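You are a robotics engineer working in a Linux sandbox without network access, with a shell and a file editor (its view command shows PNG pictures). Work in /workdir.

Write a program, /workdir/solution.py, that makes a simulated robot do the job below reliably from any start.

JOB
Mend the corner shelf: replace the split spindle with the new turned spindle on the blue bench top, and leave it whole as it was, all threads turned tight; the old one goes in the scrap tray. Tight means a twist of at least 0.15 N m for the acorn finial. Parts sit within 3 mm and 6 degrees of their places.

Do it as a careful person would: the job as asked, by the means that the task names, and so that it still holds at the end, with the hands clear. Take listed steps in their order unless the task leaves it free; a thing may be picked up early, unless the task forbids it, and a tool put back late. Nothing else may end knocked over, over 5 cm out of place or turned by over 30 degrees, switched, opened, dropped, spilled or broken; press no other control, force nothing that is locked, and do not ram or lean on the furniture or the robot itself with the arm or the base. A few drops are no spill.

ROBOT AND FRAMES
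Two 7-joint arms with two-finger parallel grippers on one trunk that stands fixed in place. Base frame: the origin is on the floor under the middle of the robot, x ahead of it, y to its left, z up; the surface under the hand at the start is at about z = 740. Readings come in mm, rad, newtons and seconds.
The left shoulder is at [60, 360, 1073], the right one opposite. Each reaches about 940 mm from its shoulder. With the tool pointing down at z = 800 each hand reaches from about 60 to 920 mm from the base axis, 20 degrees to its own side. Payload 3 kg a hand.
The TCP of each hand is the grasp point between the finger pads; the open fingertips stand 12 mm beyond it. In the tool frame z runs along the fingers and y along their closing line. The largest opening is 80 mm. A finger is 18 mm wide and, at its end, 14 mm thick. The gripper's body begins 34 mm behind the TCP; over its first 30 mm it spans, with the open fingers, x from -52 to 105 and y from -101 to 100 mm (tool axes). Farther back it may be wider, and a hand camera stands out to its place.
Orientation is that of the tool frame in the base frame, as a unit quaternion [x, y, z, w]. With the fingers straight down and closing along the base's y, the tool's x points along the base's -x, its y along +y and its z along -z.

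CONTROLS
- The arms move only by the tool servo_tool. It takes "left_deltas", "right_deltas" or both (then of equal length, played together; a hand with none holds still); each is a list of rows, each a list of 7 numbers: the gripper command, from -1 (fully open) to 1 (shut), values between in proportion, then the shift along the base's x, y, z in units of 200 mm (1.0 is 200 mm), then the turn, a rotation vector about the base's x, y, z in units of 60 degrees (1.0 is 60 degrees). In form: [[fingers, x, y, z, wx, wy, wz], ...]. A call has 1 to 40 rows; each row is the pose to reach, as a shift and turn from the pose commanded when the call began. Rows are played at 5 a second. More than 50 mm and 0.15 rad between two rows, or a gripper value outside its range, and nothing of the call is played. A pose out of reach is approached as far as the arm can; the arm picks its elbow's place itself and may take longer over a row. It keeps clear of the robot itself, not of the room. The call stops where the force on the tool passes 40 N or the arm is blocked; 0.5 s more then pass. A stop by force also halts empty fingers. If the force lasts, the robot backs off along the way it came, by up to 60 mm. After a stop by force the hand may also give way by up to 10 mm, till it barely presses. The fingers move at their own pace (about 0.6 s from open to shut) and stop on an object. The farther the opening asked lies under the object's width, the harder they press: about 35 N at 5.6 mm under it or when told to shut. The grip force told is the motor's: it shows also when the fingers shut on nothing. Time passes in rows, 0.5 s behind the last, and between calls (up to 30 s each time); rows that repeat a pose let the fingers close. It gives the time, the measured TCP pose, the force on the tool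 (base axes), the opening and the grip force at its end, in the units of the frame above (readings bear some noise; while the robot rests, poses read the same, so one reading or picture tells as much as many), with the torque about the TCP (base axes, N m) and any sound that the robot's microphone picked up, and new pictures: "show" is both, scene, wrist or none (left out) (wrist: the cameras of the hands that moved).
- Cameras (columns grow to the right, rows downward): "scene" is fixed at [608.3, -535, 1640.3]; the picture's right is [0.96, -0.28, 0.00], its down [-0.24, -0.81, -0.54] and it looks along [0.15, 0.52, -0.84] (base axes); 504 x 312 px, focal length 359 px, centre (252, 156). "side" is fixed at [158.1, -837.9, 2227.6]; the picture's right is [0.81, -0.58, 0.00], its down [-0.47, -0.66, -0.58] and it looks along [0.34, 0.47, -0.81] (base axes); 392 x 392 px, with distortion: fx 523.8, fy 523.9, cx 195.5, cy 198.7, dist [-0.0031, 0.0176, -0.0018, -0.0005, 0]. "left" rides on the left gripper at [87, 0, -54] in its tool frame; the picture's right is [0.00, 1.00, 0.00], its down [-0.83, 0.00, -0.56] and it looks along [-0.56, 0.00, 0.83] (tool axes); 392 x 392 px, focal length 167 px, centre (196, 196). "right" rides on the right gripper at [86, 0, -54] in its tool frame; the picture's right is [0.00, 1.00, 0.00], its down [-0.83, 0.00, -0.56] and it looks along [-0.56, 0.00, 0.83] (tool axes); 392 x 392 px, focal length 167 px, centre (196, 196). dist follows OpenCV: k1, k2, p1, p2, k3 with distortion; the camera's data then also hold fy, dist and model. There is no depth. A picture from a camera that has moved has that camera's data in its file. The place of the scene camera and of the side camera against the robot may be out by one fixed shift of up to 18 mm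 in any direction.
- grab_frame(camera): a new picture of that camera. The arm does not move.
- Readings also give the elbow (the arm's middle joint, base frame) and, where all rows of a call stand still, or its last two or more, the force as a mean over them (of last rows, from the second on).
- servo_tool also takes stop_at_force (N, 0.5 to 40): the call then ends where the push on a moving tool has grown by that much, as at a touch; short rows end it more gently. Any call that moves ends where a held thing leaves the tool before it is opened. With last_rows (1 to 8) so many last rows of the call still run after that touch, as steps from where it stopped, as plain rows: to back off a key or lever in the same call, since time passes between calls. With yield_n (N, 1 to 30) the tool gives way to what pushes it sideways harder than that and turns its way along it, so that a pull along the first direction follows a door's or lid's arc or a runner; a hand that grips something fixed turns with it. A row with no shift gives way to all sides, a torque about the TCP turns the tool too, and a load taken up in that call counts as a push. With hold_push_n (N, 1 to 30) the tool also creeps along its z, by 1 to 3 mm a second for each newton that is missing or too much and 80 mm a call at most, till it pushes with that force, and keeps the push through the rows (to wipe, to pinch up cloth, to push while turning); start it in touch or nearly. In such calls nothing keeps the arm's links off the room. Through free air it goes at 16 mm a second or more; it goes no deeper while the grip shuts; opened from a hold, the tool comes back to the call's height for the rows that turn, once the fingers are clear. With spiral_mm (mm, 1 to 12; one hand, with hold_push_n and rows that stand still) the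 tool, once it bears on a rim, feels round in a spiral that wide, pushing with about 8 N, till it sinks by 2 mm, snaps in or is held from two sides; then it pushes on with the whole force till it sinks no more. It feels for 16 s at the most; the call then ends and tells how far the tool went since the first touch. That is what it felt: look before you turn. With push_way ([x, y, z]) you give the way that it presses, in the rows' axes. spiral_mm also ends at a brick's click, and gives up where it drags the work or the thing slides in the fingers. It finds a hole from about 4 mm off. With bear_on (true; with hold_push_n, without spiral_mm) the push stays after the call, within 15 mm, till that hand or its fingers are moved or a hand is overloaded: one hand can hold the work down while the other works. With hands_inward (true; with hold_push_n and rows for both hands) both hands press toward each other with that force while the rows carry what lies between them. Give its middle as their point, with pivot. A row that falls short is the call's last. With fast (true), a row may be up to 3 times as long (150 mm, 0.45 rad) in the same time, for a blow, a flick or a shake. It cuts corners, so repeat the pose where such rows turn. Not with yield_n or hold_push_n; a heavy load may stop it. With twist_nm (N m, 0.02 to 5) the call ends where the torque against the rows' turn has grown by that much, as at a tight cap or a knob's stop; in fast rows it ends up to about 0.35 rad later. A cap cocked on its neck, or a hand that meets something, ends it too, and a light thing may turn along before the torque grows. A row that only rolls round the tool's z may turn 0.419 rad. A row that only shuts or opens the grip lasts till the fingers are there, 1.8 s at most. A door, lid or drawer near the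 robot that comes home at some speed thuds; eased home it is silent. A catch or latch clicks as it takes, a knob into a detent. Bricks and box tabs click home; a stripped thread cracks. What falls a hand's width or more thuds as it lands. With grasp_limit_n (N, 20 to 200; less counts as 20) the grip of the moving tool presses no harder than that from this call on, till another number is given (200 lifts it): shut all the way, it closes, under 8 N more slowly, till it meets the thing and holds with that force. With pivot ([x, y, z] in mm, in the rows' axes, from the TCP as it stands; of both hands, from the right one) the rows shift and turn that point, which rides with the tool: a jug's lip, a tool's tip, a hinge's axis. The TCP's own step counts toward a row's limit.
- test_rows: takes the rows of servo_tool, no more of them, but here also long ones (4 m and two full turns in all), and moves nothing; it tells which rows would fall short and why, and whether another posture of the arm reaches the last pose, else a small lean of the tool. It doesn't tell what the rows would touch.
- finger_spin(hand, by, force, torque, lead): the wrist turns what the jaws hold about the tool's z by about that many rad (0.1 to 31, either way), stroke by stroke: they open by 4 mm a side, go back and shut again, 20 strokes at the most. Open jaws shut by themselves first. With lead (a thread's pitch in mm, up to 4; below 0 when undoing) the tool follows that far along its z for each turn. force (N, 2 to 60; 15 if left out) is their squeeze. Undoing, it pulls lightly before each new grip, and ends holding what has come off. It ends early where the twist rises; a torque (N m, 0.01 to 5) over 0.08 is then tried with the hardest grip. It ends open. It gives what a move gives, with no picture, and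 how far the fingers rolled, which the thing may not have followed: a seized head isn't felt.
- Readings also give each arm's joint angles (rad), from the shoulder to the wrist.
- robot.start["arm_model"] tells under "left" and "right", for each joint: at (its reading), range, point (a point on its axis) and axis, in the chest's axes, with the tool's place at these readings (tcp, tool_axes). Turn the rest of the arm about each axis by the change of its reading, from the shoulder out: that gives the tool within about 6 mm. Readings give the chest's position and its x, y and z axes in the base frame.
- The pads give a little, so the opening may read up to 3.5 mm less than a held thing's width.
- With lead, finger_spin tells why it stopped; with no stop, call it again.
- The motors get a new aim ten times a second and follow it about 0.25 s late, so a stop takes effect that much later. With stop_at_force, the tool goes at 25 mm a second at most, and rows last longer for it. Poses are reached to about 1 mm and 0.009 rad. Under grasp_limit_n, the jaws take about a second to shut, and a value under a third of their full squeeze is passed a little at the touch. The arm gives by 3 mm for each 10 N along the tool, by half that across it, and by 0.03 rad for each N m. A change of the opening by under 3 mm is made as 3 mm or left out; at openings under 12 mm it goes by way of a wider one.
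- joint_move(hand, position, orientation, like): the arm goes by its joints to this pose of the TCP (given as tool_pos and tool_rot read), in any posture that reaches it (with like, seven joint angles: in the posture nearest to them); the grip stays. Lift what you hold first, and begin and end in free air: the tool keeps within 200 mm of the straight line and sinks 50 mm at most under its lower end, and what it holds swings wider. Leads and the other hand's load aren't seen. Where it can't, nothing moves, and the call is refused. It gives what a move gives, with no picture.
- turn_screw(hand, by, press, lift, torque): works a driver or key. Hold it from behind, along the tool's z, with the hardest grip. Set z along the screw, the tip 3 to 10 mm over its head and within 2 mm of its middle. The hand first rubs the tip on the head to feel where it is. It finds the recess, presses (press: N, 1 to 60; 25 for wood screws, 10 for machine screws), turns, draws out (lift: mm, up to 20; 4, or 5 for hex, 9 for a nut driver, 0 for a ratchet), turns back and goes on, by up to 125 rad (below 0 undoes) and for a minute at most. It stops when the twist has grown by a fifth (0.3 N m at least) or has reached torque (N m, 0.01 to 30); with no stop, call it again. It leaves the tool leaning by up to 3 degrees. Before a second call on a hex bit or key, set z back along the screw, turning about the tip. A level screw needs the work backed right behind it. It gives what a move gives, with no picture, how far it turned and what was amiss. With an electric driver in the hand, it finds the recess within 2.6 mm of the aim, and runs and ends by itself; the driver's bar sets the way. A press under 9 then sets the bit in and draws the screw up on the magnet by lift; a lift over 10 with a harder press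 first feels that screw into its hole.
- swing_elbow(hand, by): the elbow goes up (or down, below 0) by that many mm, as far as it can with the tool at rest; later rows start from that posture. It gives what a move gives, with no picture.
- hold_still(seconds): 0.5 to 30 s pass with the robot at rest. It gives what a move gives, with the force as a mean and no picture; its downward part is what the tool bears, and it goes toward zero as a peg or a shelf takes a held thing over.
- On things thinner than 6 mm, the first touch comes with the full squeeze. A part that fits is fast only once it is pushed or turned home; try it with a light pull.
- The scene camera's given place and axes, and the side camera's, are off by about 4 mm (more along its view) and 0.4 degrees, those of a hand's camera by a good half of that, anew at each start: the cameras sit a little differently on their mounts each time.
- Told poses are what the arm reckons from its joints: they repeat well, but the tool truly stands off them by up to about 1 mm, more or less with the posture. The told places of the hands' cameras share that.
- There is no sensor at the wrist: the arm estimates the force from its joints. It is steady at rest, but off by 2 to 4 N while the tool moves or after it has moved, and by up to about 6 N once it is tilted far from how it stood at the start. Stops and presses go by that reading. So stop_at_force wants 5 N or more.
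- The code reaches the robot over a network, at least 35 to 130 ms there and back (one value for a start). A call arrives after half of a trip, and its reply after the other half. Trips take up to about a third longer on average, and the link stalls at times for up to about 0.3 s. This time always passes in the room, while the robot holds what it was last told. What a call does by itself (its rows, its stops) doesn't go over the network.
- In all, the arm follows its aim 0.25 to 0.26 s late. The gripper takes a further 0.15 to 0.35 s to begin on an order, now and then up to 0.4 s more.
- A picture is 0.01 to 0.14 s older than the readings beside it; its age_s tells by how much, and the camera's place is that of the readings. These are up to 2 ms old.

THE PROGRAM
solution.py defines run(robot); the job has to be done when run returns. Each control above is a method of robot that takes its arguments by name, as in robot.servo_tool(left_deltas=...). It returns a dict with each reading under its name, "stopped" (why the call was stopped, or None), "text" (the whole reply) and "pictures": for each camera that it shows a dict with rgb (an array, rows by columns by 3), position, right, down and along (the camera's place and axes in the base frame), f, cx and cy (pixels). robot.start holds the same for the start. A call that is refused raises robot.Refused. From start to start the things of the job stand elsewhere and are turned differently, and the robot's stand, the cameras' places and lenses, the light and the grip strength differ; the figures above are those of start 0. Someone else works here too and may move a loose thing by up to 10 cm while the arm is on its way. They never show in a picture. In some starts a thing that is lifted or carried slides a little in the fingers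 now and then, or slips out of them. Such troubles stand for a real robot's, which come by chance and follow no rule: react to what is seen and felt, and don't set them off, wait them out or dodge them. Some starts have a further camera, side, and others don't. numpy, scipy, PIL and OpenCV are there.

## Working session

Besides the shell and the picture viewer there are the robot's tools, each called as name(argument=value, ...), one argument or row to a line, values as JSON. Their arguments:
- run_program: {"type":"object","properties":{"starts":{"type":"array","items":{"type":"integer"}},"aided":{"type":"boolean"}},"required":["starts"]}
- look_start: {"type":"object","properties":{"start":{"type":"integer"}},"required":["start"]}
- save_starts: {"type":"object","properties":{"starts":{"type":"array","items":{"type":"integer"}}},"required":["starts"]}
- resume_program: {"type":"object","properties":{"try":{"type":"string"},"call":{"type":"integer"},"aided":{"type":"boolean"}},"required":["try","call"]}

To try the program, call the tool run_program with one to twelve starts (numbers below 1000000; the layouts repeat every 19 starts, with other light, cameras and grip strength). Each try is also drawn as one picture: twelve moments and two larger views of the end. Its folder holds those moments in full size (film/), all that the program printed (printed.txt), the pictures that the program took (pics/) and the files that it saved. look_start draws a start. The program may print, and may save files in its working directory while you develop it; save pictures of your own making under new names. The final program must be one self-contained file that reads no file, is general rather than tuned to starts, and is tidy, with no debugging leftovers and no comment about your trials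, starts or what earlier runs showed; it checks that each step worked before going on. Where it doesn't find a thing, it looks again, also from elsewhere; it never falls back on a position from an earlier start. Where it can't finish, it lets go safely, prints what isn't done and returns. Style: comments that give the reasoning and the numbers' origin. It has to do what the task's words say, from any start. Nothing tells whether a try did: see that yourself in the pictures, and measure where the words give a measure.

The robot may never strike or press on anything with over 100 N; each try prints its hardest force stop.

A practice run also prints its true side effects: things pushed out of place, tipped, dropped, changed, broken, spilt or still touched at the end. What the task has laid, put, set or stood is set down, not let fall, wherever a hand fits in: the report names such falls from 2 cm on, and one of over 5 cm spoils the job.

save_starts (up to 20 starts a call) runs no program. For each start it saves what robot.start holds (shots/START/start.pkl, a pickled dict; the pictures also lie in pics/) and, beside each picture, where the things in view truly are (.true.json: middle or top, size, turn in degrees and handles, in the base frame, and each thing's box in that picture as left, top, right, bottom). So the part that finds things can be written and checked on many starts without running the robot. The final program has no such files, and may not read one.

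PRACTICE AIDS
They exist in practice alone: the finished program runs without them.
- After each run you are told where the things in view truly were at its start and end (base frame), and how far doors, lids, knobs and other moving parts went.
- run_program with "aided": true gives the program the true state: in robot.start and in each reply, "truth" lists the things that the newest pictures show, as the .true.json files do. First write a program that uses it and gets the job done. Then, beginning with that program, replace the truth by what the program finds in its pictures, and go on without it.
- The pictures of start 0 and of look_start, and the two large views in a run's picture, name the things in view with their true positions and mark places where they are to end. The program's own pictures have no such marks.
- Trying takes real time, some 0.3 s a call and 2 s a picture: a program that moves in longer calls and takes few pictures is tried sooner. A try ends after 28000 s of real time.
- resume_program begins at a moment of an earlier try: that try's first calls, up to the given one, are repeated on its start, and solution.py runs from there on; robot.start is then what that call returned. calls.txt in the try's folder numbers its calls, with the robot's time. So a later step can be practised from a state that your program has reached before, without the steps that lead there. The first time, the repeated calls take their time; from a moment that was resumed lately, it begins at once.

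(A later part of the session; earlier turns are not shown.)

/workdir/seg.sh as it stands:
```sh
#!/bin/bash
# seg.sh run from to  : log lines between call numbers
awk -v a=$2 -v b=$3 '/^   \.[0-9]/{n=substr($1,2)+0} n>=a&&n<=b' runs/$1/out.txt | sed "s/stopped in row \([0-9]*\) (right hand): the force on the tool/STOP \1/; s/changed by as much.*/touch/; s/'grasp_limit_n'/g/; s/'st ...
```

```bash
cd /workdir && sed -n 255,470p src/d_job.py
```

```text
                if better > match:
                    found, match = other, better
        if match > 0.55:
            part.place = inv(hand.pose) @ found
        return match

    # ---- getting about
    def aloft(self, tool):
        """The pose, raised till the fingertips, the camera and the load pass 12 mm over everything."""
        low, load = [(0, 0, 12), (97, 0, -45)], self.hand.load
        if load:
            low = np.vstack([low, points_of(placed(load.shape, load.place))])
        tops = points_of(pieces_of(t for t in self.things if t is not load))[:, 2]
        return raised(tool, max(0, tops.max(initial=BENCH) + 12 - moved(tool, low)[:, 2].min()))

    def route(self, near, far):
        """The poses that a load passes between one near the shelf and one farther off, where it is turned.

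        The way avoids the shelf's inner corner, which the hand can't reach into: small parts go
        round the outside of the gallery, rails along their own line.
        """
        def stop(spot):
            distance, bearing, _, _, _ = hand.polar(shelf @ pose(*spot))
            _, begun, z, roll, lean = hand.polar(near)
            return hand.from_polar(distance, bearing, max(z, far[2, 3]), np.clip(roll + begun - bearing, -2.7, 2.7), lean)

        def cost(spots):
            line = np.vstack([np.linspace(a, b, 40) for a, b in zip([first, *spots], [*spots, last])])
            inside = (line.min(1) > 5 - out) * (1 - ramp(np.linalg.norm(line, axis=1), 170, 220))
            return np.linalg.norm(np.diff(line, axis=0), axis=1) @ (1 + 20 * inside[1:]) + 30 * len(spots)
        hand, shelf, out = self.hand, self.shelf.pose, 0 if isinstance(self.hand.load, Rail) else 20
        first, last = (moved(inv(shelf), tool[:3, 3])[:2] for tool in (near, far))
        spots = {(x, -out)[::way] for x in (-out, SPAN / 2, SPAN + 25) for way in (1, -1)} | {(185, 185)}
        spots = [s for s in sorted(spots) if hand.spare_reach(stop(s)) > 0 and clearance(stop(s), 30, self.leaflet) > 8]
        way = min((way for count in range(4) for way in itertools.permutations(spots, count)), key=cost)
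        return [stop(spot) for spot in way] + [hand.within(stop(last), 690)] * bool(twist(near, far) > 0.5)

    def travel(self, target):
        """Go up, across and down."""
        hand = self.hand
        start, end = self.aloft(hand.pose), self.aloft(target)
        hand.go(start, 25)
        if hand.load and gap(start, end) > 30:
            centre = self.shelf.pose @ pose(60, 60)
            for stop in self.route(start, end) if gap(start, centre) < gap(end, centre) else self.route(end, start)[::-1]:
                hand.go(stop)
        hand.go(end)
        hand.go(target, 25)

    def merit(self, tool, opening, points):
        """Above 0 if the hand can come down to a pose; higher with room round it, reach to spare and a short way."""
        hand = self.hand
        reach = hand.spare_reach(tool)
        if sum(gap(tool, other) < 15 and twist(tool, other) < 0.3 for other in self.blocked) > 1:
            return 0
        near = points[np.linalg.norm(points - tool[:3, 3], axis=1) < 220]
        room = reach > 0 and min(clearance(raised(tool, height), opening, near) for height in (0, 25, 50))
        roll = abs(hand.polar(tool)[3] - hand.polar(hand.pose)[3])
        way = twist(tool, hand.pose) / 2 + roll + min(np.hypot(*(tool - hand.pose)[:2, 3]), 10) / 20
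        return (room > 0.4) * (20 + min(room, 10) + min(reach, 24) / 4 - way)

    def best(self, tools, opening=None, part=None):
        """The pose of most merit, with the fingers that far open, or as far as the part needs."""
        tools, points = [self.hand.from_polar(*self.hand.polar(tool)) for tool in tools], self.obstacles()   # jaws level
        merits = [self.merit(tool, opening or opening_for(part, tool), points) for tool in tools]
        if not any(merits):
            raise NoRoom("the hand has no room or reach for that")
        return tools[np.argmax(merits)]

    def approach(self, thing, plan, height, marks=()):
        """Come to hover height over plan(), a pose that depends on where the thing is; gives that pose.

        Someone may have moved the thing, so it is looked at from a safe height first, then from close by.
        """
        hand, least = self.hand, 0.55 if thing is self.tray else 0.7
        for tries in range(8):
            hover = raised(plan(), height)
            if tries and np.hypot(*(hover - hand.pose)[:2, 3]) < 10 and twist(hover, hand.pose) < 0.2:
                hand.go(hover, 25)
            else:
                self.travel(self.aloft(hover))
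            picture, root = hand.look(), thing.root
            body, others = self.scene(root)
            place, match = fit(body, root.pose, [picture], others)
            if isinstance(hand.load, Rail):     # it hides its own row, so the shelf was measured beforehand
                if match < 0.45 or gap(place, root.pose) > 5:
                    raise Failed("the shelf isn't where it was")
            elif match >= least:
                root.place = place
                for mark in placed(marks, place):
                    root.place = pinpoint(mark, picture) @ place
            elif least > 0.45 or not isinstance(root, Part):    # a part just found on the board may show poorly
                (self.find if isinstance(root, Part) else self.seek)(root)
                least = 0.45
                continue
            if hand.load:
                self.check_load(picture)
            aim = plan()
            if gap(raised(aim, height), hand.pose) < 5 and twist(aim, hand.pose) < 0.05:
                return aim
        raise Failed(f"the {thing.name} can't be made out")

    def straddle(self, thing, plan):
        """Bring the open fingers down round a thing."""
        hand = self.hand
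        target = self.approach(thing, plan, 48)
        hand.fingers(opening_for(thing, target) if isinstance(thing, Part) else Rail.width + PLAY)
        hand.go(raised(target, 48))
        if hand.feel_down(target[2, 3]) > target[2, 3] + 4:
            self.blocked.append(target)
            raise Failed(f"the fingers met something on their way to the {thing.name}")
        hand.settle(target)

    # ---- taking and putting
    def pick(self, part):
        def plan():
            tools = holds(part, part.pose)
            if isinstance(part, Rail) and part.pose[2, 2] > 0.9:        # the same hold has to reach the shelf
                fittings = holds(part, self.shelf.pose @ part.seat)
                tools = [tool for tool, fitting in zip(tools, fittings) if self.hand.spare_reach(fitting) > 5]
            try:
                return self.best(tools, part=part)
            except NoRoom:
                return self.best(makeshift_holds(part), part=part)
        # A loose rail that is moved along its length at the last moment still gets caught, but in the wrong place.
        least = 0.7 * (isinstance(part, Rail) and not part.base and not part.lost)
        if part.lost:
            self.find(part)
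        try:
            plan()
        except NoRoom:
            self.unblock(part)
        if isinstance(part, Finial) and part.base is self.shelf:
            self.unscrew(part)
        else:
            self.straddle(part, plan)
        self.lift(part, least)

    def unblock(self, part):
        """Make way to a fallen part: move as few other parts as will do, or else slide the shelf away from it."""
        def clear(tool, points):
            return self.merit(tool, opening_for(part, tool), points)
        loose = {t: points_of(pieces_of([t])) for t in self.things if isinstance(t, Part) and t is not part}
        fixed, around = self.obstacles(loose), self.obstacles([*loose, self.shelf])
        tools = [tool for tool in makeshift_holds(part) if clear(tool, around)]
        ways = [[t for t in loose if not clear(tool, loose[t])] for tool in tools if clear(tool, fixed)]
        if ways:
            for blocker in min(ways, key=len):
                self.take_off(blocker)
        elif tools and self.ground()((part.pose @ part.spine)[None, :3, 3]) == BENCH:
            self.make_room(points_of(pieces_of([part])))
        self.find(part)

    def lift(self, part, least):
        """Draw a part straight up, slowly while studs or a socket guide it.

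        The shelf has to stay behind, and the part has to show in the fingers with at least that match.
        """
        hand, shelf = self.hand, self.shelf
        place = inv(shelf.pose) @ part.pose
        hand.take(part)
        hand.go(raised(hand.pose, 12), 5)
        picture = hand.look()
        if gap(place, part.seat) < 10:
            body, others = self.scene(shelf)
            found, match = fit(body, raised(shelf.pose, 3), [picture], others, ANYHOW * [1, 1, 2, 0.2, 0.2, 0.2])
            if match > 0.5 and ((found - shelf.pose) @ place)[2, 3] > 7:
                hand.go(raised(hand.pose, -12), 3)
                hand.let_go()
                part.base, part.place = shelf, place
                raise Failed(f"the {part.name} still holds on to the shelf")
        if self.check_load(picture) < least:
            self.set_down(raised(hand.pose, -12))
            raise part.lose("doesn't sit in the fingers as it should")
        hand.go(raised(hand.pose, 20), 8)

    def resting_lean(self):
        """The lean at which to put the load down: upright if the hold allows, else on end or as it lay."""
        hand, part = self.hand, self.hand.load
        x, y, z, _ = part.place[:, 2]
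        if abs(y) < 0.5 and z < -0.55:
            return min(np.arctan2(-x, -z), STOOPING)
        x, _, z, _ = (part.place @ part.spine)[:, 0]
        if isinstance(part, Rail) and z < -0.55:
            return np.arctan2(-x, -z)
        lean = hand.polar(hand.pose)[4]
        ahead, _, up = tool_pose((0, 0, 0), 0, lean)[:3, :3] @ (x, 0, z)
        return np.clip(lean - ahead * up, TIPPING, STOOPING)

    def free_spots(self, lean):
        """Poses of the hand that put its load on bare bench, the best first."""
        hand, part, points = self.hand, self.hand.load, self.obstacles()
        frame = tool_pose((0, 0, 0), 0, lean) @ part.place
        held = points_of(placed(part.shape, frame))
        grid = np.array([spot for spot in itertools.product(XS[::5], YS[::5], YAWS[::3])
                         if 380 < np.hypot(*(hand.shoulder[:2] - spot[:2])) < 690])
        spots, ways = grid[:, :2], np.column_stack([np.cos(grid[:, 2]), np.sin(grid[:, 2])])
        feet = spots[:, None] + ways[:, None] * np.linspace(held[:, 0].min() + 7, held[:, 0].max() - 7, 12)[:, None]
        # Open fingers reach 45 mm out; the palm 107 mm, and it comes down to 46 mm over the bench.
        spare = np.min([on_chart(self.room, feet).min(1) - 45, cKDTree(points[:, :2]).query(feet)[0].min(1) - 60,
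                        cKDTree(points[points[:, 2] > BENCH + 42, :2]).query(spots)[0] - 125], axis=0)
        # The way should be short, but what isn't upright yet may roll or topple, and wants more room.
        cost = np.linalg.norm(spots - middle(pieces_of([self.shelf])), axis=1) - 20 * np.minimum(spare, 50) * (frame[2, 2] < 0.99)
        order = np.argsort(cost, kind="stable")
        return [tool_pose((x, y, BENCH - held[:, 2].min()), yaw, lean) for x, y, yaw in grid[order[spare[order] > 0]]]

    def park(self):
        """Put the load on a spot where it can be taken again, and that a last look shows to be bare."""
        hand, part, points = self.hand, self.hand.load, self.obstacles()

        def easy(tool):
            return hand.spare_reach(tool) > 50 and self.merit(tool, part.width + PLAY, points)
        for _ in range(4):
            lean = self.resting_lean()
            spots = (tool for tool in self.free_spots(lean) if easy(tool) and any(map(easy, holds(part, tool @ part.place))))
            target = self.best(itertools.islice(spots, 8), part.width + PLAY)
```

```bash
cd /workdir && cat src/b_vision.py; cat drill2.py; cat mkdev.sh; cat tail.py; cat sg.sh
```

```text
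# -------------------------------------------------------------------- seeing
def ramp(value, low, high):
    return np.clip((value - low) / (high - low), 0, 1)


def spaced(corners, gap):
    """Points gap apart round a polygon, and the side that each lies on."""
    loop = np.vstack([corners, corners[:1]])
    along = np.r_[0, np.cumsum(np.linalg.norm(np.diff(loop, axis=0), axis=1))]
    marks = np.arange(gap / 2, along[-1], gap)
    return np.column_stack([np.interp(marks, along, c) for c in loop.T]), np.searchsorted(along, marks) - 1


class Picture:
    """A hand camera's picture, with its geometry and its colours sorted."""

    def __init__(self, shot, tool, opening, mount):
        self.rgb = shot["rgb"].astype(np.float32)
        self.position = np.array(shot["position"], float)
        self.axes = np.array([shot["right"], shot["down"], shot["along"]], float)
        self.focal, self.centre = shot["f"], np.array([shot["cx"], shot["cy"]]) - 0.5
        self.tool, self.mount = tool, mount
        # Colour ratios don't change with shadows; the constant tames the grain in the dark.
        red, green, blue = cv2.GaussianBlur(self.rgb, (0, 0), 0.6).transpose(2, 0, 1)
        self.warmth = (red - blue) / (red + blue + 12)
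        self.redness = (red - green) / (red + green + 12)
        self.light = np.log(red + green + blue + 30)
        # The bench is blue to grey (warmth under 0.05), wood 0.2 to 0.5, the tray's redness about 0.5.
        cool = 1 - ramp(self.warmth, 0.05, 0.12)
        self.red = ramp(self.redness, 0.28, 0.38) * ramp(blue / (green + 5), 0.6, 0.75)
        self.wood = (1 - cool) * (1 - self.red)
        fingers = [[(x, side * (opening / 2 + y), z) for x in (-10, 10)
                    for y, z in ((2, 12), (15, 12), (30, -36), (2, -45), (30, -45))] for side in (-1, 1)]
        palm = [(x, y, z) for x, z in ((25, -34), (25, -52)) for y in (-100, 100)]
        body = [(HIDDEN, np.array(points)) for points in fingers + [palm]]
        self.hidden = cv2.dilate(self.draw(placed(body, tool)), np.ones((11, 11), np.uint8)) > 0
        # Paper is at least half as bright again as the bench.
        usual = np.median(self.light[~self.hidden & (cool >= cool[~self.hidden].max() / 2)])
        self.paper = cool * ramp(self.light - usual, 0.36, 0.46)
        self.bench = cool - self.paper

    def seen_from(self, points, mount=None):
        """Points in the camera's axes; mount is the camera's small shift and turn off its told place."""
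        mount = self.mount if mount is None else mount
        local = (points - self.position) @ self.axes.T
        return local + mount[:3] + np.cross(mount[3:], local)

    def project(self, points, mount=None):
        local = self.seen_from(points, mount)
        return self.centre + self.focal * local[..., :2] / np.maximum(local[..., 2:], 1.0)

    def outlines(self, pieces):
        """Each piece's look and outline, back to front: the camera is above, so higher pieces hide lower ones."""
        def order(piece):
            look, points = piece
            return round(points[:, 2].min()), look, -np.linalg.norm(points.mean(0) - self.position)
        for look, points in sorted(pieces, key=order):
            if len(points) == RING and np.linalg.det(points[:3] - self.position) > 0:
                continue                # a hole in a face that is turned away
            points = points[self.seen_from(points)[:, 2] > 12]
            if len(points) > 2:
                yield look, points[cv2.convexHull(self.project(points).astype(np.float32), returnPoints=False)[:, 0]]

    def draw(self, pieces):
        """What each pixel should look like."""
        looks = np.zeros(self.rgb.shape[:2], np.uint8)
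        for look, outline in self.outlines(pieces):
            cv2.fillConvexPoly(looks, np.round(self.project(outline) * 16).astype(np.int32), look, shift=4)
        return looks

    @staticmethod
    def read(image, pixels, order=1, outside=0):
        return map_coordinates(image, [pixels[..., 1], pixels[..., 0]], order=order, cval=outside)

    def pick(self, image, local):
        """A quicker read, at points in the camera's axes."""
        pixels = (self.centre + 0.5 + self.focal * local[..., :2] / np.maximum(local[..., 2:], 1.0)).astype(int)
        return image[pixels[..., 1].clip(0, image.shape[0] - 1), pixels[..., 0].clip(0, image.shape[1] - 1)]

    def strange_edges(self, known):
        """The edges that known pieces don't explain: at most 1 long, at twice the angle of their normals."""
        slopes = [cv2.Sobel(image, -1, 1, 0) / 4 + 1j * cv2.Sobel(image, -1, 0, 1) / 4
                  for image in (self.warmth, self.redness, 0.3 * self.light)]
        edges = sum(slope ** 2 for slope in slopes)
        edges /= np.abs(edges) + 0.07 ** 2
        explained = np.pad(self.hidden[2:-2, 2:-2], 2, constant_values=True).astype(np.uint8)
        for _, outline in self.outlines(known):
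            cv2.polylines(explained, [np.round(self.project(outline) * 16).astype(np.int32)], True, 1, 4, shift=4)
        # Only the board has room for a fallen part on it.
        explained |= self.draw([piece for piece in known if len(piece[1]) != len(BOARD[0][1])])
        return np.dstack([edges.real, edges.imag]).astype(np.float32) * (explained == 0)[..., None]

    def from_above(self, image, xs, ys, z, unseen=0.0):
        """An image spread on the level z, indexed by x and y."""
        grid = np.stack(np.meshgrid(xs, ys, [z], indexing="ij"), axis=-1)[:, :, 0]
        return self.read(np.where(self.hidden, np.float32(unseen), image), self.project(grid), outside=unseen)

    def edges(self, pieces, others, reach):
        """Look for the pieces' outlines within reach pixels of where they are expected.

        Gives outline points, their outward normals in the picture, the pixels where
        the edge was found, and whether it was distinct there.
        """
        looks = self.draw(pieces + [(max(look, OTHER), points) for look, points in others])
        looks[self.hidden] = HIDDEN
        points, normals, kinds = [NO_POINTS], [np.zeros((0, 2))], []
        for look, outline in self.outlines(pieces):
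            marks, sides = spaced(outline, np.clip(np.ptp(outline, axis=0).max() / 20, 0.4, 2.5))
            side = (self.project(np.roll(outline, -1, axis=0)) - self.project(outline))[sides]
            points.append(marks)
            normals.append(side[:, ::-1] * [1, -1] / (np.linalg.norm(side, axis=1, keepdims=True) + 1e-9))
            kinds += [look] * len(marks)
        points, normals, kinds = np.vstack(points), np.vstack(normals), np.array(kinds)
        pixels = self.project(points)
        deep, inner, outer, beyond, far = (self.read(looks, pixels + step * normals, 0, HIDDEN)
                                           for step in (-3, -1, 1.5, 3.5, reach))
        usable = ((inner == kinds) & (outer != kinds) & (outer == beyond) & (deep != HIDDEN) & (far != HIDDEN)
                  & (kinds != STEEL) & (np.isin(outer, (NOTHING, PALE, OTHER)) | (outer == WOOD) & (kinds == DARK)))
        points, normals, kinds, pixels, outer = (a[usable] for a in (points, normals, kinds, pixels, outer))

        # Across an edge, the measure that tells the two sides apart falls by 0.1 or more within 2 pixels.
        steps = np.arange(-reach - 1, reach + 1.01, 0.25)
        lines = pixels[:, None] + steps[:, None] * normals[:, None]
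        profiles = np.array([self.read(image, lines) for image in (self.warmth, self.redness, self.light)])
        (warmer, redder, lighter), steps = profiles[..., :-8] - profiles[..., 8:], steps[4:-4]
        # Against another thing, either side may be the lighter or the warmer one.
        fall = np.select([test[:, None] for test in (outer != NOTHING, kinds == DARK, kinds == RED)],
                         [np.sqrt(warmer ** 2 + redder ** 2 + (0.3 * lighter) ** 2), np.hypot(warmer, 0.15 * lighter),
                          redder], warmer)
        peaks = np.where(fall == maximum_filter1d(fall, 9), np.minimum(fall, 0.25), 0)
        best = np.argmax(peaks * (1 - 0.5 * (steps / reach) ** 2), axis=1)
        distinct = (fall[np.arange(len(best)), best] > 0.07) & (np.abs(steps[best]) < reach)
        found = pixels + steps[best][:, None] * normals

        # Ratios favour the brighter side, so the edge is then set where the two colours mix half and half.
        steps = np.linspace(-2, 2, 17)
        lines = found[:, None] + steps[:, None] * normals[:, None]
        colours = np.stack([self.read(self.rgb[..., c], lines) for c in range(3)], axis=-1)
        contrast = colours[:, :3].mean(1) - colours[:, -3:].mean(1)
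        share = np.einsum("nsc,nc->ns", colours - colours[:, -3:].mean(1, keepdims=True), contrast)
        share = np.clip(share / ((contrast ** 2).sum(1, keepdims=True) + 1e-6), 0, 1)
        found += np.clip(4 * (share.mean(1) - 0.5), -1, 1)[:, None] * normals
        return points, normals, found, distinct


def nudge(change):
    result = np.eye(4)
    result[:3, :3] = Rotation.from_rotvec(change[3:]).as_matrix()
    result[:3, 3] = change[:3]
    return result


# How far a fit may expect to shift and turn something, along and about x, y and z.
ON_BENCH = np.array([8, 8, 0, 0, 0, 0.1])
ANYHOW = np.array([4, 4, 4, 0.15, 0.15, 0.15])
MOUNT_ERROR = np.array([2.5, 2.5, 3.5, 0.005, 0.005, 0.005])    # from the robot's data sheet


def fit(shape, start, pictures, others=(), freedom=ON_BENCH, axes=None, calibrate=False, reaches=(8, 5, 3, 2.5)):
    """Move a shape till its outlines lie on the pictures' edges.

    Gives its pose and the share of its outline that then matches. With calibrate, the
    camera's place on the hand is corrected as well, which needs views from all round.
    """
    frame = np.eye(4) if axes is None else axes.copy()
    if axes is None:
        frame[:3, 3] = start[:3, 3]
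    rest = inv(frame) @ start
    values, match = np.zeros(12 if calibrate else 6), 0.0

    def where(v):
        return frame @ nudge(v[:6] * freedom) @ rest

    def misses(v, sightings):
        now, mount = where(v), v[6:] * MOUNT_ERROR if calibrate else None
        return np.concatenate([((picture.project(moved(now, points), mount) - found) * normals).sum(1)
                               for picture, points, normals, found in sightings])

    for reach in reaches:
        now, sightings, expected = where(values), [], 0
        for picture in pictures:
            points, normals, found, distinct = picture.edges(placed(shape, now), list(others), reach)
            sightings.append((picture, moved(inv(now), points[distinct]), normals[distinct], found[distinct]))
            expected += len(points)
        if expected < 12:
            return start, 0.0
        values = least_squares(lambda v: np.r_[misses(v, sightings), np.repeat(v, 25) / 5], values,
                               loss="cauchy", f_scale=reach / 5, max_nfev=15).x
        if calibrate:
            pictures[0].mount[:] = values[6:] * MOUNT_ERROR
        match = np.sum(np.abs(misses(values, sightings)) < 1.2) / expected
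    return where(values), match


def pinpoint(piece, picture):
    """The level shift that sets a stud on a grey spot in the wood, or a socket on a dark one; none if no spot shows.

    The shelf's outline alone can be 4 mm out, where a side in deep shadow is lost against the bench.
    """
    for look, outline in picture.outlines([piece]):
        image = picture.warmth if look == STEEL else 0.3 * picture.light
        shifts = np.mgrid[-7:7:0.2, -7:7:0.2, 0:1].reshape(3, -1).T
        rim = spaced(outline, 1)[0]
        core, inner, outer = (picture.read(image, picture.project(rim + grown * (rim - rim.mean(0)) + shifts[:, None]))
                              for grown in (-0.7, -0.25, 0.35))
        best = np.argmax((2 * outer - inner - core).mean(1))
        if np.percentile(outer[best], 25) - core[best].mean() > 0.06:
            return pose(*shifts[best])
    return pose()


def search(shape, picture, centre, others, radius=330, step=4.0):
    """Find a shape on the bench within radius of centre. Gives what fit gives.

    The likely places are those where its colour fills it and bare bench surrounds it;
    the outline decides between them.
    """
    chance = np.random.default_rng(0)
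    sizes = np.array([np.linalg.norm(np.ptp(points, axis=0)) ** 1.5 for _, points in shape])
    inside = np.array([points.mean(0) + np.sqrt(chance.uniform(0.1, 0.9)) * (chance.choice(points) - points.mean(0))
                       for _, points in (shape[k] for k in chance.choice(len(shape), 240, p=sizes / sizes.sum()))])
    corners = points_of(shape)
    plan = np.vstack([corners[:, :2] + 8 * np.array([np.cos(a), np.sin(a)]) for a in np.arange(8) * np.pi / 4])
    loop = cv2.convexHull(plan.astype(np.float32))[:, 0]
    around = np.pad(spaced(loop, cv2.arcLength(loop, True) / 50)[0], ((0, 0), (0, 1)))

    pad = int(np.linalg.norm(plan, axis=1).max() / step) + 2
    count = 2 * int(radius / step) + 1
    xs, ys = (c + step * (np.arange(count + 2 * pad) - count // 2 - pad) for c in centre[:2])
    taken = cv2.dilate(picture.draw(others), np.ones((3, 3), np.uint8)) > 0
    own = {RED: picture.red, PALE: picture.wood + picture.paper}.get(shape[0][0], picture.wood)
    own = np.where(taken, np.float32(0.3), own)
    levels = np.round(inside[:, 2] / 5).astype(int)
    layers = {k: picture.from_above(own, xs, ys, BENCH + 5 * k, 0.5) for k in set(levels)}
    # The bench shows beside a thing's foot on its near side, and beside its top on the far side.
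    bare = np.max([picture.from_above(np.where(taken, np.float32(0.7), picture.bench + picture.paper / 2), xs, ys, BENCH + z, 0.6)
                   for z in np.linspace(0, corners[:, 2].max(), 4)], axis=0)
    tests = [(inside, [layers[k] for k in levels]), (around, [bare] * len(around))]
    finds = []
    for yaw in np.radians(np.arange(0, 360, 5)):
        score = 1.0
        for points, layers in tests:
            cells = np.round(moved(pose(yaw=yaw), points)[:, :2] / step).astype(int) + pad
            score = score * sum(layer[i:i + count, j:j + count] for layer, (i, j) in zip(layers, cells)) / len(cells)
        i, j = np.unravel_index(score.argmax(), score.shape)
        finds.append((score[i, j], pose(xs[i + pad], ys[j + pad], BENCH, yaw)))
    tried = []
    for score, start in sorted(finds, key=lambda find: -find[0]):
        if score > 0.4 and len(tried) < 6 and all(twist(start, other) > 0.3 for other, _, _, _ in tried):
            tried.append((start, score, *fit(shape, start, [picture], others, reaches=(8, 8, 5, 3, 2.5))))
    return max(tried, key=lambda t: t[1] * t[3])[2:] if tried else (None, 0.0)


def rough_scorer(core, pictures, others, ground):
    """A function that rates many spines at once (rows of x, y, z, yaw, pitch, roll).

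    A core scores where it is wood-coloured and its outline runs along edges that no known thing explains.
    """
    length, width, height, rounding = core
    count = 3 + int(length / 12)
    angles = np.radians(np.r_[[0] * count, [180] * count, 45, 90, 135, 225, 270, 315])[:, None, None]
    stations = length * np.r_[np.tile(np.linspace(-0.95, 0.95, count), 2), 1, 1, 1, -1, -1, -1][:, None, None]
    maps = [picture.strange_edges(others) for picture in pictures]

    def rate(spines, blur):
        turns, total = Rotation.from_euler("ZYX", spines[:, 3:]).as_matrix(), 0
        for picture, edges in zip(pictures, maps):
            along, side, up = np.einsum("ij,njk->kni", picture.axes, turns)
            centres = picture.seen_from(spines[:, :3])
            across = unit(np.cross(along, centres))
            normals = np.cos(angles) * across + np.sin(angles) * np.cross(unit(centres), across)
            out = rounding + width * np.abs((normals * side).sum(2)) + height * np.abs((normals * up).sum(2))
            axis = centres + stations * along
            found = picture.pick(cv2.GaussianBlur(edges, (0, 0), blur), axis + out[..., None] * normals)
            x, y, _ = normals.transpose(2, 0, 1)
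            agreement = (found[..., 0] * (x * x - y * y) + found[..., 1] * 2 * x * y) / (x * x + y * y)
            total = total + (agreement * picture.pick(picture.wood, axis)).mean(0)
        ends = spines[:, :3] + np.array([-length, 0, length])[:, None, None] * turns[:, :, 0]
        return total * (ends[..., 2] - rounding - height > ground(ends) - 4).all(0)
    return rate


def hunt(part, pictures, centre, radius, others, ground, likely):
    """Find a part at a likely pose, or lying anyhow within radius of centre. Gives what fit gives."""
    chance, count = np.random.default_rng(0), 200000
    length, width, height, rounding = part.core
    pitch = np.choose(chance.choice(3, count, p=(0.6, 0.15, 0.25)), (0, -np.pi / 2, chance.normal(0, 0.2, count)))
    roll = chance.choice((0, np.pi / 2), count)
    spots = centre + chance.uniform(-radius, radius, (count, 2))
    floor = np.maximum(ground(spots), BENCH + chance.uniform(-STUD_TOP, STUD_TOP, count))
    z = floor + rounding + length * np.abs(np.sin(pitch)) + np.cos(pitch) * np.where(roll, width, height)
    spines = np.column_stack([spots, z, chance.uniform(0, np.pi, count), pitch, roll])
    rate = rough_scorer(part.core, pictures, others, ground)
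    scores = np.concatenate([rate(batch, 2) for batch in np.split(spines, 40)])
    # The best guesses climb by random steps, on ever sharper edges.
    for keep, blur in ((2000, 2), (800, 1), (300, 0.5)):
        spines = spines[np.argsort(-scores)]
        _, firsts = np.unique(np.round(spines[:, :3] / (4 + length / 8)), axis=0, return_index=True)
        spines = spines[np.sort(firsts)[:keep]]
        keep = len(spines)
        scores = rate(spines, blur)
        for _ in range(60):
            steps = chance.normal(size=(keep, 6)) * chance.uniform(0.2, 1, (keep, 1)) * blur
            trials = spines + steps * [2, 2, 2, 2 / length, 2 / length, 0.1]
            trials[:, :3] += Rotation.from_euler("ZYX", spines[:, 3:]).apply([length / 10, 0, 0]) * chance.normal(size=(keep, 1))
            better = rate(trials, blur)
            spines[better > scores] = trials[better > scores]
            scores = np.maximum(scores, better)
    guesses = []
    for spine in (pose(*spines[k]) for k in np.argsort(-scores) if scores[k] > 0.6 * scores.max()):
        if len(guesses) < 4 and sum(gap(spine, other) < 8 + length for other in guesses) < 2:
            guesses.append(spine)
    # The core looks the same from either end and either way up; the true outline doesn't.
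    starts = [guess @ pose(yaw=yaw, roll=roll) @ inv(part.spine)
              for guess in guesses for yaw in (0, np.pi) for roll in ((0, np.pi) if width else (0,))]
    finds = []
    for start in starts + likely:
        place, match = fit(part.shape, start, pictures, others, ANYHOW, start @ part.spine, reaches=(4, 3, 3, 2.5))
        points = points_of(placed(part.shape, place))
        finds.append((place, match * (points[:, 2] > ground(points) - 4).all()))
    return max(finds, key=lambda find: find[1])


def blemish(picture, spindle, others):
    """How sharply light and dark alternate across a spindle's belly, or None if it isn't in view."""
    towards = picture.position - spindle[:3, 3]
    angles = np.arctan2(towards[1], towards[0]) + np.linspace(-0.65, 0.65, 9)
    points = spindle[:3, 3] + [[(7 * np.cos(a), 7 * np.sin(a), z) for a in angles] for z in range(24, 53, 2)]
    pixels = picture.project(points)
    covered = picture.read((picture.hidden | (picture.draw(others) > 0)).astype(np.uint8), pixels, 0, 1).any(1)
    if covered.mean() > 0.4 or np.hypot(*towards[:2]) < 0.5 * towards[2]:
        return None
    light = picture.read(np.log(picture.rgb.sum(2) + 30), pixels[~covered])
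    # A sound spindle only shades off evenly to its sides.
    shading = np.polyval(np.polyfit(angles, light.mean(0), 1), angles)
    return np.std(light - shading)




# ---- insertion drill with aiming errors (development only)
def steps(self):
    for k in range(RESUME[1] - 1): yield "skip", None
    chance = np.random.default_rng(SEED)
    def trial(part, e):
        if self.hand.load: self.put_away()
        if part.lost: self.find(part)
        self.measure_shelf(); true = self.shelf.place
        self.fetch(part)
        self.shelf.place = true @ part.seat @ pose(e[0], e[1], 0, e[2] / 100) @ inv(part.seat)
        COUNT[0] = 0
        try:
            self.seat_rail(part) if isinstance(part, Rail) else self.insert(self.shelf, part.seat, TENON)
            print(part.name, e, 'ok', COUNT[0])
        except Failed as f: print(part.name, e, f, COUNT[0])
        self.shelf.place = true
    for e in ERRORS: yield "trial", lambda: trial(PART(self), e)
Job.steps = steps
COUNT = [0]; SEED = 0; _wiggle = Hand.wiggle
def wiggle(self, s): COUNT[0] += 1; _wiggle(self, s)
Hand.wiggle = wiggle
PART = lambda job: job.rails[1]
ERRORS = [(0,0,0), (0,1.3,1.3), (1,0,0), (0,1,0), (2,0,0), (-2,0,0), (0,2,0), (0,0,2), (0,-1.5,1.5), (1.5,-1.5,-1), (-3,0,0), (0,0,-3)]
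#!/bin/bash
# usage: [EXTRA=file] mkdev.sh STOP [run step]   -> development solution.py
cd /workdir && ./build.sh
R=None
if [ -n "$2" ]; then C=$(grep "^STEP $3 " runs/$2/out.txt | awk '{print $4}'); R="('$2',$3,$C)"; echo "resume call $C"; fi
(cat mend.py tail.py $EXTRA; echo "STOP=${1:-0}; RESUME=$R") > solution.py
python -c "import solution"


# ---- development harness (not part of the program)
import sys, time, pickle, traceback
sys.path.insert(0, '/workdir')
from dev import Rec, extra
from dims import shelf_from
np.set_printoptions(precision=2, suppress=True, linewidth=220)
OUT = None
def log(*a): _print(*a, file=OUT, flush=True)
class Rec2(Rec):
    n = 0
    def _put(s, n, k, v):
        Rec._put(s, n, k, v)
        if n == 'start': return
        Rec2.n += 1
        if n != 'grab_frame':
            side = 'left' if 'left_deltas' in k or k.get('hand') == 'left' else 'right'
            o = {a: b for a, b in k.items() if 'deltas' not in a and a != 'hand'}
            log(f"   .{Rec2.n} {v['clock']:.0f}s {side[0]} {len(k.get(side+'_deltas',[]))}", v[side+'_tool_pos'], 'q3', v[side+'_joint angles'][2], 'q7', v[side+'_joint angles'][6], 'F', v[side+'_ft_force'], 'w', v[side+'_grip_width'], v[side+'_gripper_force'], o or '', ' | '.join(x for x in extra(v).split(' | ') if 'so far' not in x)[:150])
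        else: Rec2.truth = v.get('truth')
def kind(shape):
    for n, s in (('shelf', BOARD), ('acorn', FINIAL), ('spindle', SPINDLE), ('rail', LOWER_RAIL), ('block', BLOCK), ('tray', TRAY)):
        if shape[0][1].shape == s[0][1].shape and shape[0][0] == s[0][0]: return n
def err(shape, W, T):
    k = kind(shape)
    if not T or W is None: return ''
    try:
        if k == 'shelf':
            o, a, R = shelf_from(T); S = pose(*o, 740, a); c = [65, 65, 0]
            return np.r_[(moved(W, c) - moved(S, c))[:2], np.degrees(wrapped(yaw_of(W) - a))]
        c = moved(W, {'acorn': (0, 0, 19), 'spindle': (0, 0, 38), 'rail': (2, 0, 9), 'block': (0, 0, 49), 'tray': (0, 0, 17)}[k])
        t = min((t for t in T if {'block': 'spindle'}.get(k, k) in t['name'] and 'centre' in t), key=lambda t: np.linalg.norm(c - t['centre']))
        return c - t['centre'], 'tilt', round(float(np.degrees(np.arccos(np.clip(W[2, 2], -1, 1)))), 1), t['tilt']
    except Exception: return '?'
_fit, _search, _hunt, _look, _blemish, _attempt = fit, search, hunt, Hand.look, blemish, Job.attempt
DEPTH = [0]; FITS = None
small = lambda ps: [(l, p.astype(np.float32)) for l, p in ps]
def fit(shape, start, pictures, others=(), freedom=ON_BENCH, axes=None, **k):
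    mount = pictures[0].mount.copy()
    W, m = _fit(shape, start, pictures, others, freedom, axes, **k)
    if not DEPTH[0]:
        held = axes is not None and np.allclose(axes[:3, 3], pictures[0].tool[:3, 3])
        pickle.dump(([p.n for p in pictures], small(shape), start, small(others), freedom, axes, k, mount, W, m), FITS); FITS.flush()
        log(f"  fit@{pictures[0].n}", 'held' if held else '', kind(shape), round(m, 2), (inv(pictures[0].tool) @ W)[:3, 3] if held else np.r_[W[:3, 3], np.degrees(yaw_of(W))], 'err', err(shape, W, pictures[0].truth),
            pictures[0].mount * [1, 1, 1, 1e3, 1e3, 1e3] if k.get('calibrate') else '')
    return W, m
def search(shape, picture, *a, **k):
    DEPTH[0] += 1
    try: W, m = _search(shape, picture, *a, **k)
    finally: DEPTH[0] -= 1
    log(f"  search@{picture.n}", kind(shape), round(m, 2), None if W is None else np.r_[W[:3, 3], np.degrees(yaw_of(W))], 'err', err(shape, W, picture.truth))
    return W, m
def hunt(part, pictures, centre, radius, others, *a, **k):
    DEPTH[0] += 1; t = time.time()
    try: W, m = _hunt(part, pictures, centre, radius, others, *a, **k)
    finally: DEPTH[0] -= 1
    with open('hunts.pkl', 'ab') as f: pickle.dump(([p.n for p in pictures], part.name, JOB.all.index(part), centre, radius, pictures[0].mount.copy(), snapshot(JOB), W, m), f)
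    log(f"  hunt@{pictures[0].n}", part.name, round(m, 2), None if W is None else np.r_[W[:3, 3], np.degrees(yaw_of(W))], 'err', err(part.shape, W, sum((p.truth or [] for p in pictures), [])), f'{time.time()-t:.0f}s')
    return W, m
_pinpoint = pinpoint
def pinpoint(piece, picture):
    s = _pinpoint(piece, picture); log(f"  pinpoint@{picture.n}", s[:2, 3]); return s
def blemish(picture, spindle, others):
    b = _blemish(picture, spindle, others)
    if b: log(f"  blemish@{picture.n}", spindle[:2, 3].round(), round(b, 3))
    return b
def look(self):
    p = _look(self); p.n = Rec2.n - N0; p.truth = Rec2.truth
    if self.load and p.truth:
        t = min((t for t in p.truth if 'centre' in t), key=lambda t: np.linalg.norm(p.tool[:3, 3] - t['centre']) + 1e3 * (self.load.name.split()[-1] not in t['name']))
        log(f'  inhand@{p.n}', t['name'], moved(inv(p.tool), t['centre']).round(1), 'tilt', t.get('tilt'))
    return p
Hand.look = look
def snapshot(self):
    def enc(v):
        if isinstance(v, (Thing, Hand)): return ('ref', self.all.index(v))
        if isinstance(v, list) and v and isinstance(v[0], Thing): return ('refs', [self.all.index(t) for t in v])
        return v
    return [{a: enc(v) for a, v in vars(o).items() if a not in ('robot', 'reply', 'all', 'shape', 'rest')} for o in self.all + [self]]
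def restore(self, st):
    objs = self.all = self.things + [self.hand, self.idle]
    for o, d in zip(objs + [self], st):
        for a, v in d.items():
            if isinstance(v, tuple) and v[0] == 'ref': v = objs[v[1]]
            if isinstance(v, tuple) and v[0] == 'refs': v = [objs[i] for i in v[1]]
            setattr(o, a, v)
HOOK = None
def attempt(self, what, step):
    global K, JOB
    K += 1; JOB = self
    if RESUME and K <= RESUME[1]:
        if K < RESUME[1]: return True
        restore(self, pickle.load(open(f'/workdir/runs/{RESUME[0]}/state{K}.pkl', 'rb')))
    if not hasattr(self, 'all'): self.all = self.things + [self.hand, self.idle]
    pickle.dump(snapshot(self), open(f'state{K}.pkl', 'wb'))
    log(f"STEP {K} call {Rec2.n} real {time.time()-T0:.0f}: {what}")
    if STOP and K >= STOP: raise SystemExit
    if HOOK: HOOK(self, K)
    return _attempt(self, what, step)
Job.attempt = attempt
_run, _print = run, print
def print(*a, **k):
    _print(*a, **k)
    if 'file' not in k: _print('PRINT', *a, file=OUT, flush=True)
def run(robot):
    global OUT, FITS, K, T0, N0
    OUT, FITS, K, T0 = open('out.txt', 'w'), open('fits.pkl', 'wb'), 0, time.time()
    N0 = Rec2.n = RESUME[2] if RESUME else 0
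    robot = Rec2(robot)
    if 'right_tool_pos' not in robot.start: robot.start = robot.hold_still(seconds=0.5)
    try: _run(robot)
    except SystemExit: pass
    except Exception: print(traceback.format_exc()[-900:])
#!/bin/bash
./seg.sh $1 $2 $3 ${4:-150} | awk '/fit@.*held/{k=$1; if(k==last) next; last=k} {print}' | sed 's/ q3 [-0-9.]* q7 [-0-9.]*//'
```

```bash
cd /workdir && grep -n "PRINT\|^STEP" runs/028_start10/out.txt | head -40; ./sg.sh 028_start10 275 310 200
```

```text
1:STEP 11 call 247 real 0: trial
68:PRINT upper rail (0, 0, 0) the upper rail doesn't sit down on its posts 0
69:STEP 12 call 286 real 63: trial
172:PRINT upper rail (0, 1.3, 1.3) the upper rail doesn't sit down on its posts 0
173:STEP 13 call 332 real 150: trial
241:PRINT upper rail (1, 0, 0) ok 0
242:STEP 14 call 371 real 232: trial
362:PRINT upper rail (0, 1, 0) ok 0
363:STEP 15 call 406 real 310: trial
521:PRINT upper rail (2, 0, 0) ok 1
522:STEP 16 call 450 real 422: trial
678:PRINT upper rail (-2, 0, 0) ok 1
679:STEP 17 call 492 real 543: trial
784:PRINT upper rail (0, 2, 0) the upper rail doesn't sit down on its posts 1
785:STEP 18 call 539 real 669: trial
806:PRINT Trying to trial: the views of the shelf don't agree
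816:PRINT Trying to trial: the views of the shelf don't agree
826:PRINT Trying to trial: the views of the shelf don't agree
839:PRINT Trying to trial: the views of the shelf don't agree
852:PRINT Trying to trial: the views of the shelf don't agree
865:PRINT Trying to trial: the views of the shelf don't agree
866:STEP 19 call 630 real 830: put down what the hand holds
870:STEP 20 call 633 real 838: clear the hand away
874:PRINT Not done: trial; fit the upper rail; fit the first finial; fit the corner finial; fit the third finial
 .276 524s r 2 [583.1, 40.3, 870.4] F [-0.8, -2.8, -2.0] w 23.9 39.1 
 .277 525s r 2 [584.1, 39.9, 870.7] F [0.5, -2.1, -2.3] w 23.9 39.3 
 .278 526s r 2 [583.0, 40.3, 869.3] F [0.6, -3.3, -0.9] w 23.9 38.8 
 .279 529s r 14 [583.0, 40.5, 844.0] F [-0.6, -2.0, 1.3] w 23.9 38.9 {saf: 6} STOP 13 touch
 .280 530s r 4 [583.7, 40.3, 842.0] F [-0.4, -3.1, 2.4] w 23.9 39.5 {saf: 6} STOP 4 touch
 .281 531s r 3 [583.4, 40.7, 842.2] F [0.6, -2.3, -1.6] w 23.9 38.7 {saf: 6} STOP 3 touch
 .282 532s r 1 [583.3, 40.7, 842.2] F [0.4, -2.1, -1.2] w 46.0 0.1 {g: 200} 
 .283 534s r 3 [583.3, 40.4, 868.0] F [-1.2, -1.0, -0.1] w 46.0 0.1 
 .284 535s r 1 [583.2, 40.3, 867.7] F [-0.3, -2.3, 0.1] w 0.0 30.0 {g: 200} 
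 .285 538s r 11 [583.3, 40.2, 856.2] F [1.2, -2.0, 0.9] w 0.0 30.2 {saf: 6} STOP 9 touch
 .286 539s r 5 [583.2, 40.2, 856.2] F [2.2, -2.1, 0.4] w 0.0 29.7 {saf: 6} STOP 3 touch
PRINT upper rail (0, 0, 0) the upper rail doesn't sit down on its posts 0
STEP 12 call 286 real 63: trial
 .287 540s r 1 [583.2, 40.3, 856.3] F [1.9, -2.3, 0.9] w 22.0 0.1 {g: 200} 
 .288 541s r 2 [582.7, 40.2, 869.0] F [0.0, -1.6, 1.1] w 22.0 0.1 
 .289 542s r 1 [582.7, 40.3, 869.0] F [0.0, -1.4, 1.1] w 79.4 0.1 {g: 200} 
 .290 544s r 2 [573.5, 53.9, 889.4] F [0.1, -1.7, -0.2] w 79.4 0.2 
 .292 547s r 13 [567.1, 18.6, 890.4] F [-0.3, -1.6, 0.0] w 79.4 0.0 
 .294 550s r 13 [602.5, 13.8, 890.2] F [-1.3, -1.5, 0.5] w 79.4 0.0 
 .296 553s r 13 [607.7, 49.0, 889.8] F [0.2, -3.8, 1.1] w 79.4 0.1 
 fit@44 shelf 0.58 [ 532.15 117.5 740. -146.31] err [-0.72 0.19 -0.07] 
 fit@44 tray 0.52 [811.11 48.33 740. 36. ] err (([ 2.11, -2.67, 0. ]), 'tilt', 0.0, 0) 
 fit@44 acorn 0.97 [ 450.62 -149.8 740.06 -172.12] err (([-0.28, 0.24, 0.06]), 'tilt', 0.3, 0) 
 fit@44 acorn 1.0 [ 525.14 -174.66 740.02 154.06] err (([0.13, 0.38, 0.02]), 'tilt', 0.1, 0) 
 hunt@44 upper rail 0.75 [586.21 36.08 824.65 -55.82] err (([-0.12, 0.34, -0.45]), 'tilt', 3.5, 3) 11s
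 .298 566s r 1 [607.7, 49.0, 889.9] F [0.3, -3.7, 1.0] w 79.4 0.0 {g: 200} 
 .299 568s r 3 [578.4, 30.4, 909.3] F [-0.3, -2.0, -1.6] w 79.4 0.1 
 .301 571s r 13 [466.8, 38.1, 892.5] F [-0.3, -1.9, -0.4] w 79.4 0.1 
 .303 574s r 13 [562.1, 18.3, 891.8] F [0.5, -2.5, 2.1] w 79.4 0.0 
 .305 577s r 13 [454.8, 54.1, 910.0] F [-1.3, -3.3, -0.4] w 79.4 0.2 
 fit@53 shelf 0.92 [ 531.9 117.74 740. -146.13] err [-0.7 0.37 0.1 ] 
 .307 579s r 5 [584.8, 41.8, 888.9] F [-1.8, -0.6, 0.1] w 79.4 0.0 
 fit@61 shelf 0.89 [ 531.72 117.7 740. -146.29] err [-1.13 0.38 -0.06] 
 .309 581s r 1 [584.8, 41.8, 889.0] F [-1.6, -1.4, -0.4] w 45.6 0.0 {g: 200} 
 .310 583s r 10 [584.7, 41.3, 841.7] F [-0.5, -3.9, 0.9] w 45.6 0.0 {saf: 6} 
```

```bash
cd /workdir && grep -n "PRINT\|^STEP" runs/027_start10/out.txt | head -40; for r in 027_start0 027_start42 027_start45 026_start3; do echo $r; grep "^STEP" runs/$r/out.txt | grep "fit the.*rail"; done
```

```text
1:STEP 1 call 0 real 0: find the shelf, the new spindle and the tray
17:STEP 2 call 16 real 23: tell which spindle is split
37:STEP 3 call 26 real 36: take off the first finial
79:STEP 4 call 55 real 143: take off the corner finial
115:STEP 5 call 87 real 238: take off the third finial
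149:STEP 6 call 117 real 344: take off the upper rail
172:STEP 7 call 136 real 372: take off the lower rail
223:STEP 8 call 156 real 419: put the split spindle in the tray
273:STEP 9 call 182 real 448: fit the new spindle
370:STEP 10 call 220 real 499: fit the lower rail
401:STEP 11 call 247 real 545: fit the upper rail
669:PRINT Trying to fit the upper rail: the upper rail doesn't go home
783:PRINT Trying to fit the upper rail: the upper rail slipped out of the fingers
785:PRINT Trying to fit the upper rail: there is no place to slide the shelf to
786:PRINT Trying to fit the upper rail: there is no place to slide the shelf to
787:PRINT Trying to fit the upper rail: there is no place to slide the shelf to
788:PRINT Trying to fit the upper rail: there is no place to slide the shelf to
789:STEP 12 call 381 real 958: put down what the hand holds
790:STEP 13 call 381 real 958: clear the hand away
794:PRINT Not done: fit the upper rail; fit the first finial; fit the corner finial; fit the third finial
027_start0
STEP 10 call 273 real 574: fit the lower rail
STEP 11 call 300 real 629: fit the upper rail
027_start42
STEP 10 call 201 real 473: fit the lower rail
STEP 11 call 225 real 511: fit the upper rail
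027_start45
STEP 10 call 199 real 465: fit the lower rail
STEP 11 call 225 real 504: fit the upper rail
026_start3
STEP 10 call 220 real 485: fit the lower rail
STEP 11 call 247 real 530: fit the upper rail
```

```bash
cd /workdir; ./sg.sh 028_start10 268 276 200; echo; ./sg.sh 028_start10 318 332 200; echo; ./sg.sh 028_start10 360 371 200
```

```text
 .268 512s r 1 [464.9, -243.5, 756.5] F [1.8, -2.4, -0.3] w 23.9 38.8 {g: 200} 
 .269 514s r 4 [465.1, -243.3, 768.7] F [-1.3, -2.0, -0.2] w 23.9 39.0 
 inhand@23 upper gallery rail [-7.9 0.3 7.6] tilt 0
 fit@23 held rail 0.89 [-6.02 0.44 15.91] err (([0.1 , 0.15, 0.76]), 'tilt', 0.3, 0) 
 .271 515s r 4 [464.3, -243.8, 788.7] F [-0.5, -2.8, 0.2] w 23.9 39.2 
 .272 517s r 5 [464.9, -243.6, 873.7] F [0.3, -1.8, 1.3] w 23.9 39.1 
 .273 519s r 8 [654.7, -66.5, 872.8] F [-0.6, -3.1, 0.7] w 23.9 39.0 
 .274 521s r 5 [583.7, 39.9, 872.6] F [-1.3, -2.2, -2.9] w 23.9 39.3 
 inhand@28 upper gallery rail [-8.2 -0.2 7.5] tilt 0
 fit@28 shelf 1.0 [ 531.37 117.92 740. -146.01] err [-1.01 0.66 0.35] 
 fit@28 held rail 0.73 [-5.72 -0.09 17.07] err (([-0.22, 0.58, -0.56]), 'tilt', 0.4, 0) 
 .276 524s r 2 [583.1, 40.3, 870.4] F [-0.8, -2.8, -2.0] w 23.9 39.1 

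 .318 594s r 2 [583.2, 41.4, 878.4] F [-3.0, -1.0, -1.0] w 23.9 39.2 
 .319 594s r 2 [584.3, 42.0, 873.5] F [0.2, -1.5, 0.5] w 23.9 38.7 
 inhand@73 upper gallery rail [-9. 0.7 6.5] tilt 1
 fit@73 shelf 1.0 [ 530.99 118.01 740. -145.94] err [-1.29 0.58 0.37] 
 fit@73 held rail 0.73 [-6.35 0.03 16.24] err (([-0.92, 0.18, -0.74]), 'tilt', 0.1, 1) 
 .321 598s r 2 [584.4, 42.0, 868.9] F [0.8, -0.9, -0.5] w 23.9 38.7 
 .322 598s r 2 [584.6, 42.0, 869.4] F [0.6, -0.2, 0.3] w 23.9 39.2 
 .323 600s r 2 [584.5, 42.0, 869.2] F [0.1, -0.8, -0.1] w 23.9 38.5 
 .324 601s r 14 [584.1, 41.9, 859.8] F [-1.5, -2.2, 2.4] w 23.9 39.5 {saf: 6} STOP 6 touch
 .325 603s r 11 [584.3, 42.2, 855.1] F [-0.9, -0.6, 1.1] w 23.9 38.7 {saf: 6} STOP 4 touch
 .326 604s r 9 [584.4, 42.4, 848.4] F [-0.9, -0.4, 1.5] w 23.9 39.6 {saf: 6} STOP 5 touch
 .327 606s r 6 [584.3, 42.5, 847.8] F [-1.6, -2.4, 1.6] w 23.9 39.0 {saf: 6} STOP 4 touch
 .328 607s r 1 [584.4, 42.4, 847.7] F [-1.1, -2.8, 2.2] w 46.0 0.1 {g: 200} 
 .329 608s r 3 [584.3, 41.6, 873.5] F [-1.8, -3.0, 0.8] w 46.0 0.0 
 .330 609s r 1 [584.3, 41.7, 873.4] F [-1.8, -3.0, 0.9] w 0.0 30.1 {g: 200} 
 .331 612s r 14 [584.7, 41.9, 864.0] F [-1.0, -2.3, 1.3] w 0.0 30.9 {saf: 6} STOP 8 touch
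 .332 613s r 9 [584.8, 42.0, 864.0] F [-0.7, -2.2, 0.6] w 0.0 30.3 {saf: 6} STOP 3 touch
PRINT upper rail (0, 1.3, 1.3) the upper rail doesn't sit down on its posts 0
STEP 13 call 332 real 150: trial

 .360 663s r 4 [584.1, 42.3, 881.0] F [0.6, -1.4, -2.5] w 23.9 39.4 
 .361 664s r 2 [584.2, 42.1, 883.8] F [0.5, -1.4, -0.5] w 23.9 38.7 
 .362 665s r 3 [583.8, 39.4, 873.2] F [-2.8, -3.3, 0.1] w 23.9 39.4 
 inhand@116 upper gallery rail [-9.1 0.3 7.2] tilt 1
 fit@116 shelf 1.0 [ 530.98 117.92 740. -145.98] err [-1.37 0.51 0.33] 
 fit@116 held rail 0.77 [-6.07 0.02 17. ] err (([-0.73, 0.69, -0.84]), 'tilt', 0.4, 1) 
 .364 668s r 2 [584.1, 40.6, 870.3] F [-1.6, -2.1, 0.4] w 23.9 39.4 
 .365 669s r 2 [583.8, 39.8, 870.4] F [-1.9, -1.7, -0.4] w 23.9 39.2 
 .366 670s r 2 [584.3, 39.9, 869.3] F [-1.1, -2.0, 0.7] w 23.9 38.8 
 .367 674s r 14 [584.3, 40.4, 836.6] F [-0.4, -1.2, 3.9] w 23.9 39.2 {saf: 6} 
 .368 675s r 1 [584.1, 40.0, 834.7] F [0.5, -1.1, 1.3] w 46.0 0.1 {g: 200} 
 .369 676s r 3 [584.6, 40.2, 861.7] F [-1.0, -0.6, 0.8] w 46.0 0.0 
 .370 677s r 1 [584.5, 40.2, 861.6] F [-0.9, -0.6, 0.8] w 0.0 30.0 {g: 200} 
 .371 679s r 8 [584.5, 39.9, 850.3] F [-1.2, -1.7, 2.8] w 0.0 29.7 {saf: 6} STOP 8 touch
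PRINT upper rail (1, 0, 0) ok 0
STEP 14 call 371 real 232: trial
```

```bash
cd /workdir && for r in 027_start0 027_start42 027_start45 026_start3 027_start10; do echo $r; awk '/^STEP 10/{p=1} /^STEP 12/{p=0} p' runs/$r/out.txt | grep "saf: 6" | grep " w 2[34]" | sed 's/ q3 [-0-9.]* q7 [-0-9.]*//' | cut -c1-120 | head -8; done; ls runs/028_start10 runs/028_start10/pics | head -30; cat mont.py | head -30
```

```text
027_start0
027_start42
027_start45
026_start3
027_start10
runs/028_start10:
calls.txt
film
film.png
fits.pkl
hunts.pkl
log.pkl
out.txt
pics
printed.txt
solution.py
state11.pkl
state12.pkl
state13.pkl
state14.pkl
state15.pkl
state16.pkl
state17.pkl
state18.pkl
state19.pkl
state20.pkl

runs/028_start10/pics:
294_right.json
294_right.png
296_right.json
296_right.png
298_right.json
298_right.png
300_right.json
import sys
from PIL import Image,ImageDraw
def mont(files,out,scale=2,cols=2):
    ims=[Image.open(f).convert('RGB') for f in files]
    w=max(i.width for i in ims);h=max(i.height for i in ims)
    w=int(w*scale);h=int(h*scale)
    W=Image.new('RGB',(w*cols,h*((len(ims)+cols-1)//cols)))
    for k,(i,f) in enumerate(zip(ims,files)):
        j=i.resize((int(i.width*scale),int(i.height*scale)),Image.LANCZOS)
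        ImageDraw.Draw(j).text((3,3),f.split('/')[-1],fill=(255,255,0))
        W.paste(j,((k%cols)*w,(k//cols)*h))
    W.save(out)
if __name__=='__main__':
    mont(sys.argv[4:],sys.argv[1],float(sys.argv[2]),int(sys.argv[3]))
```

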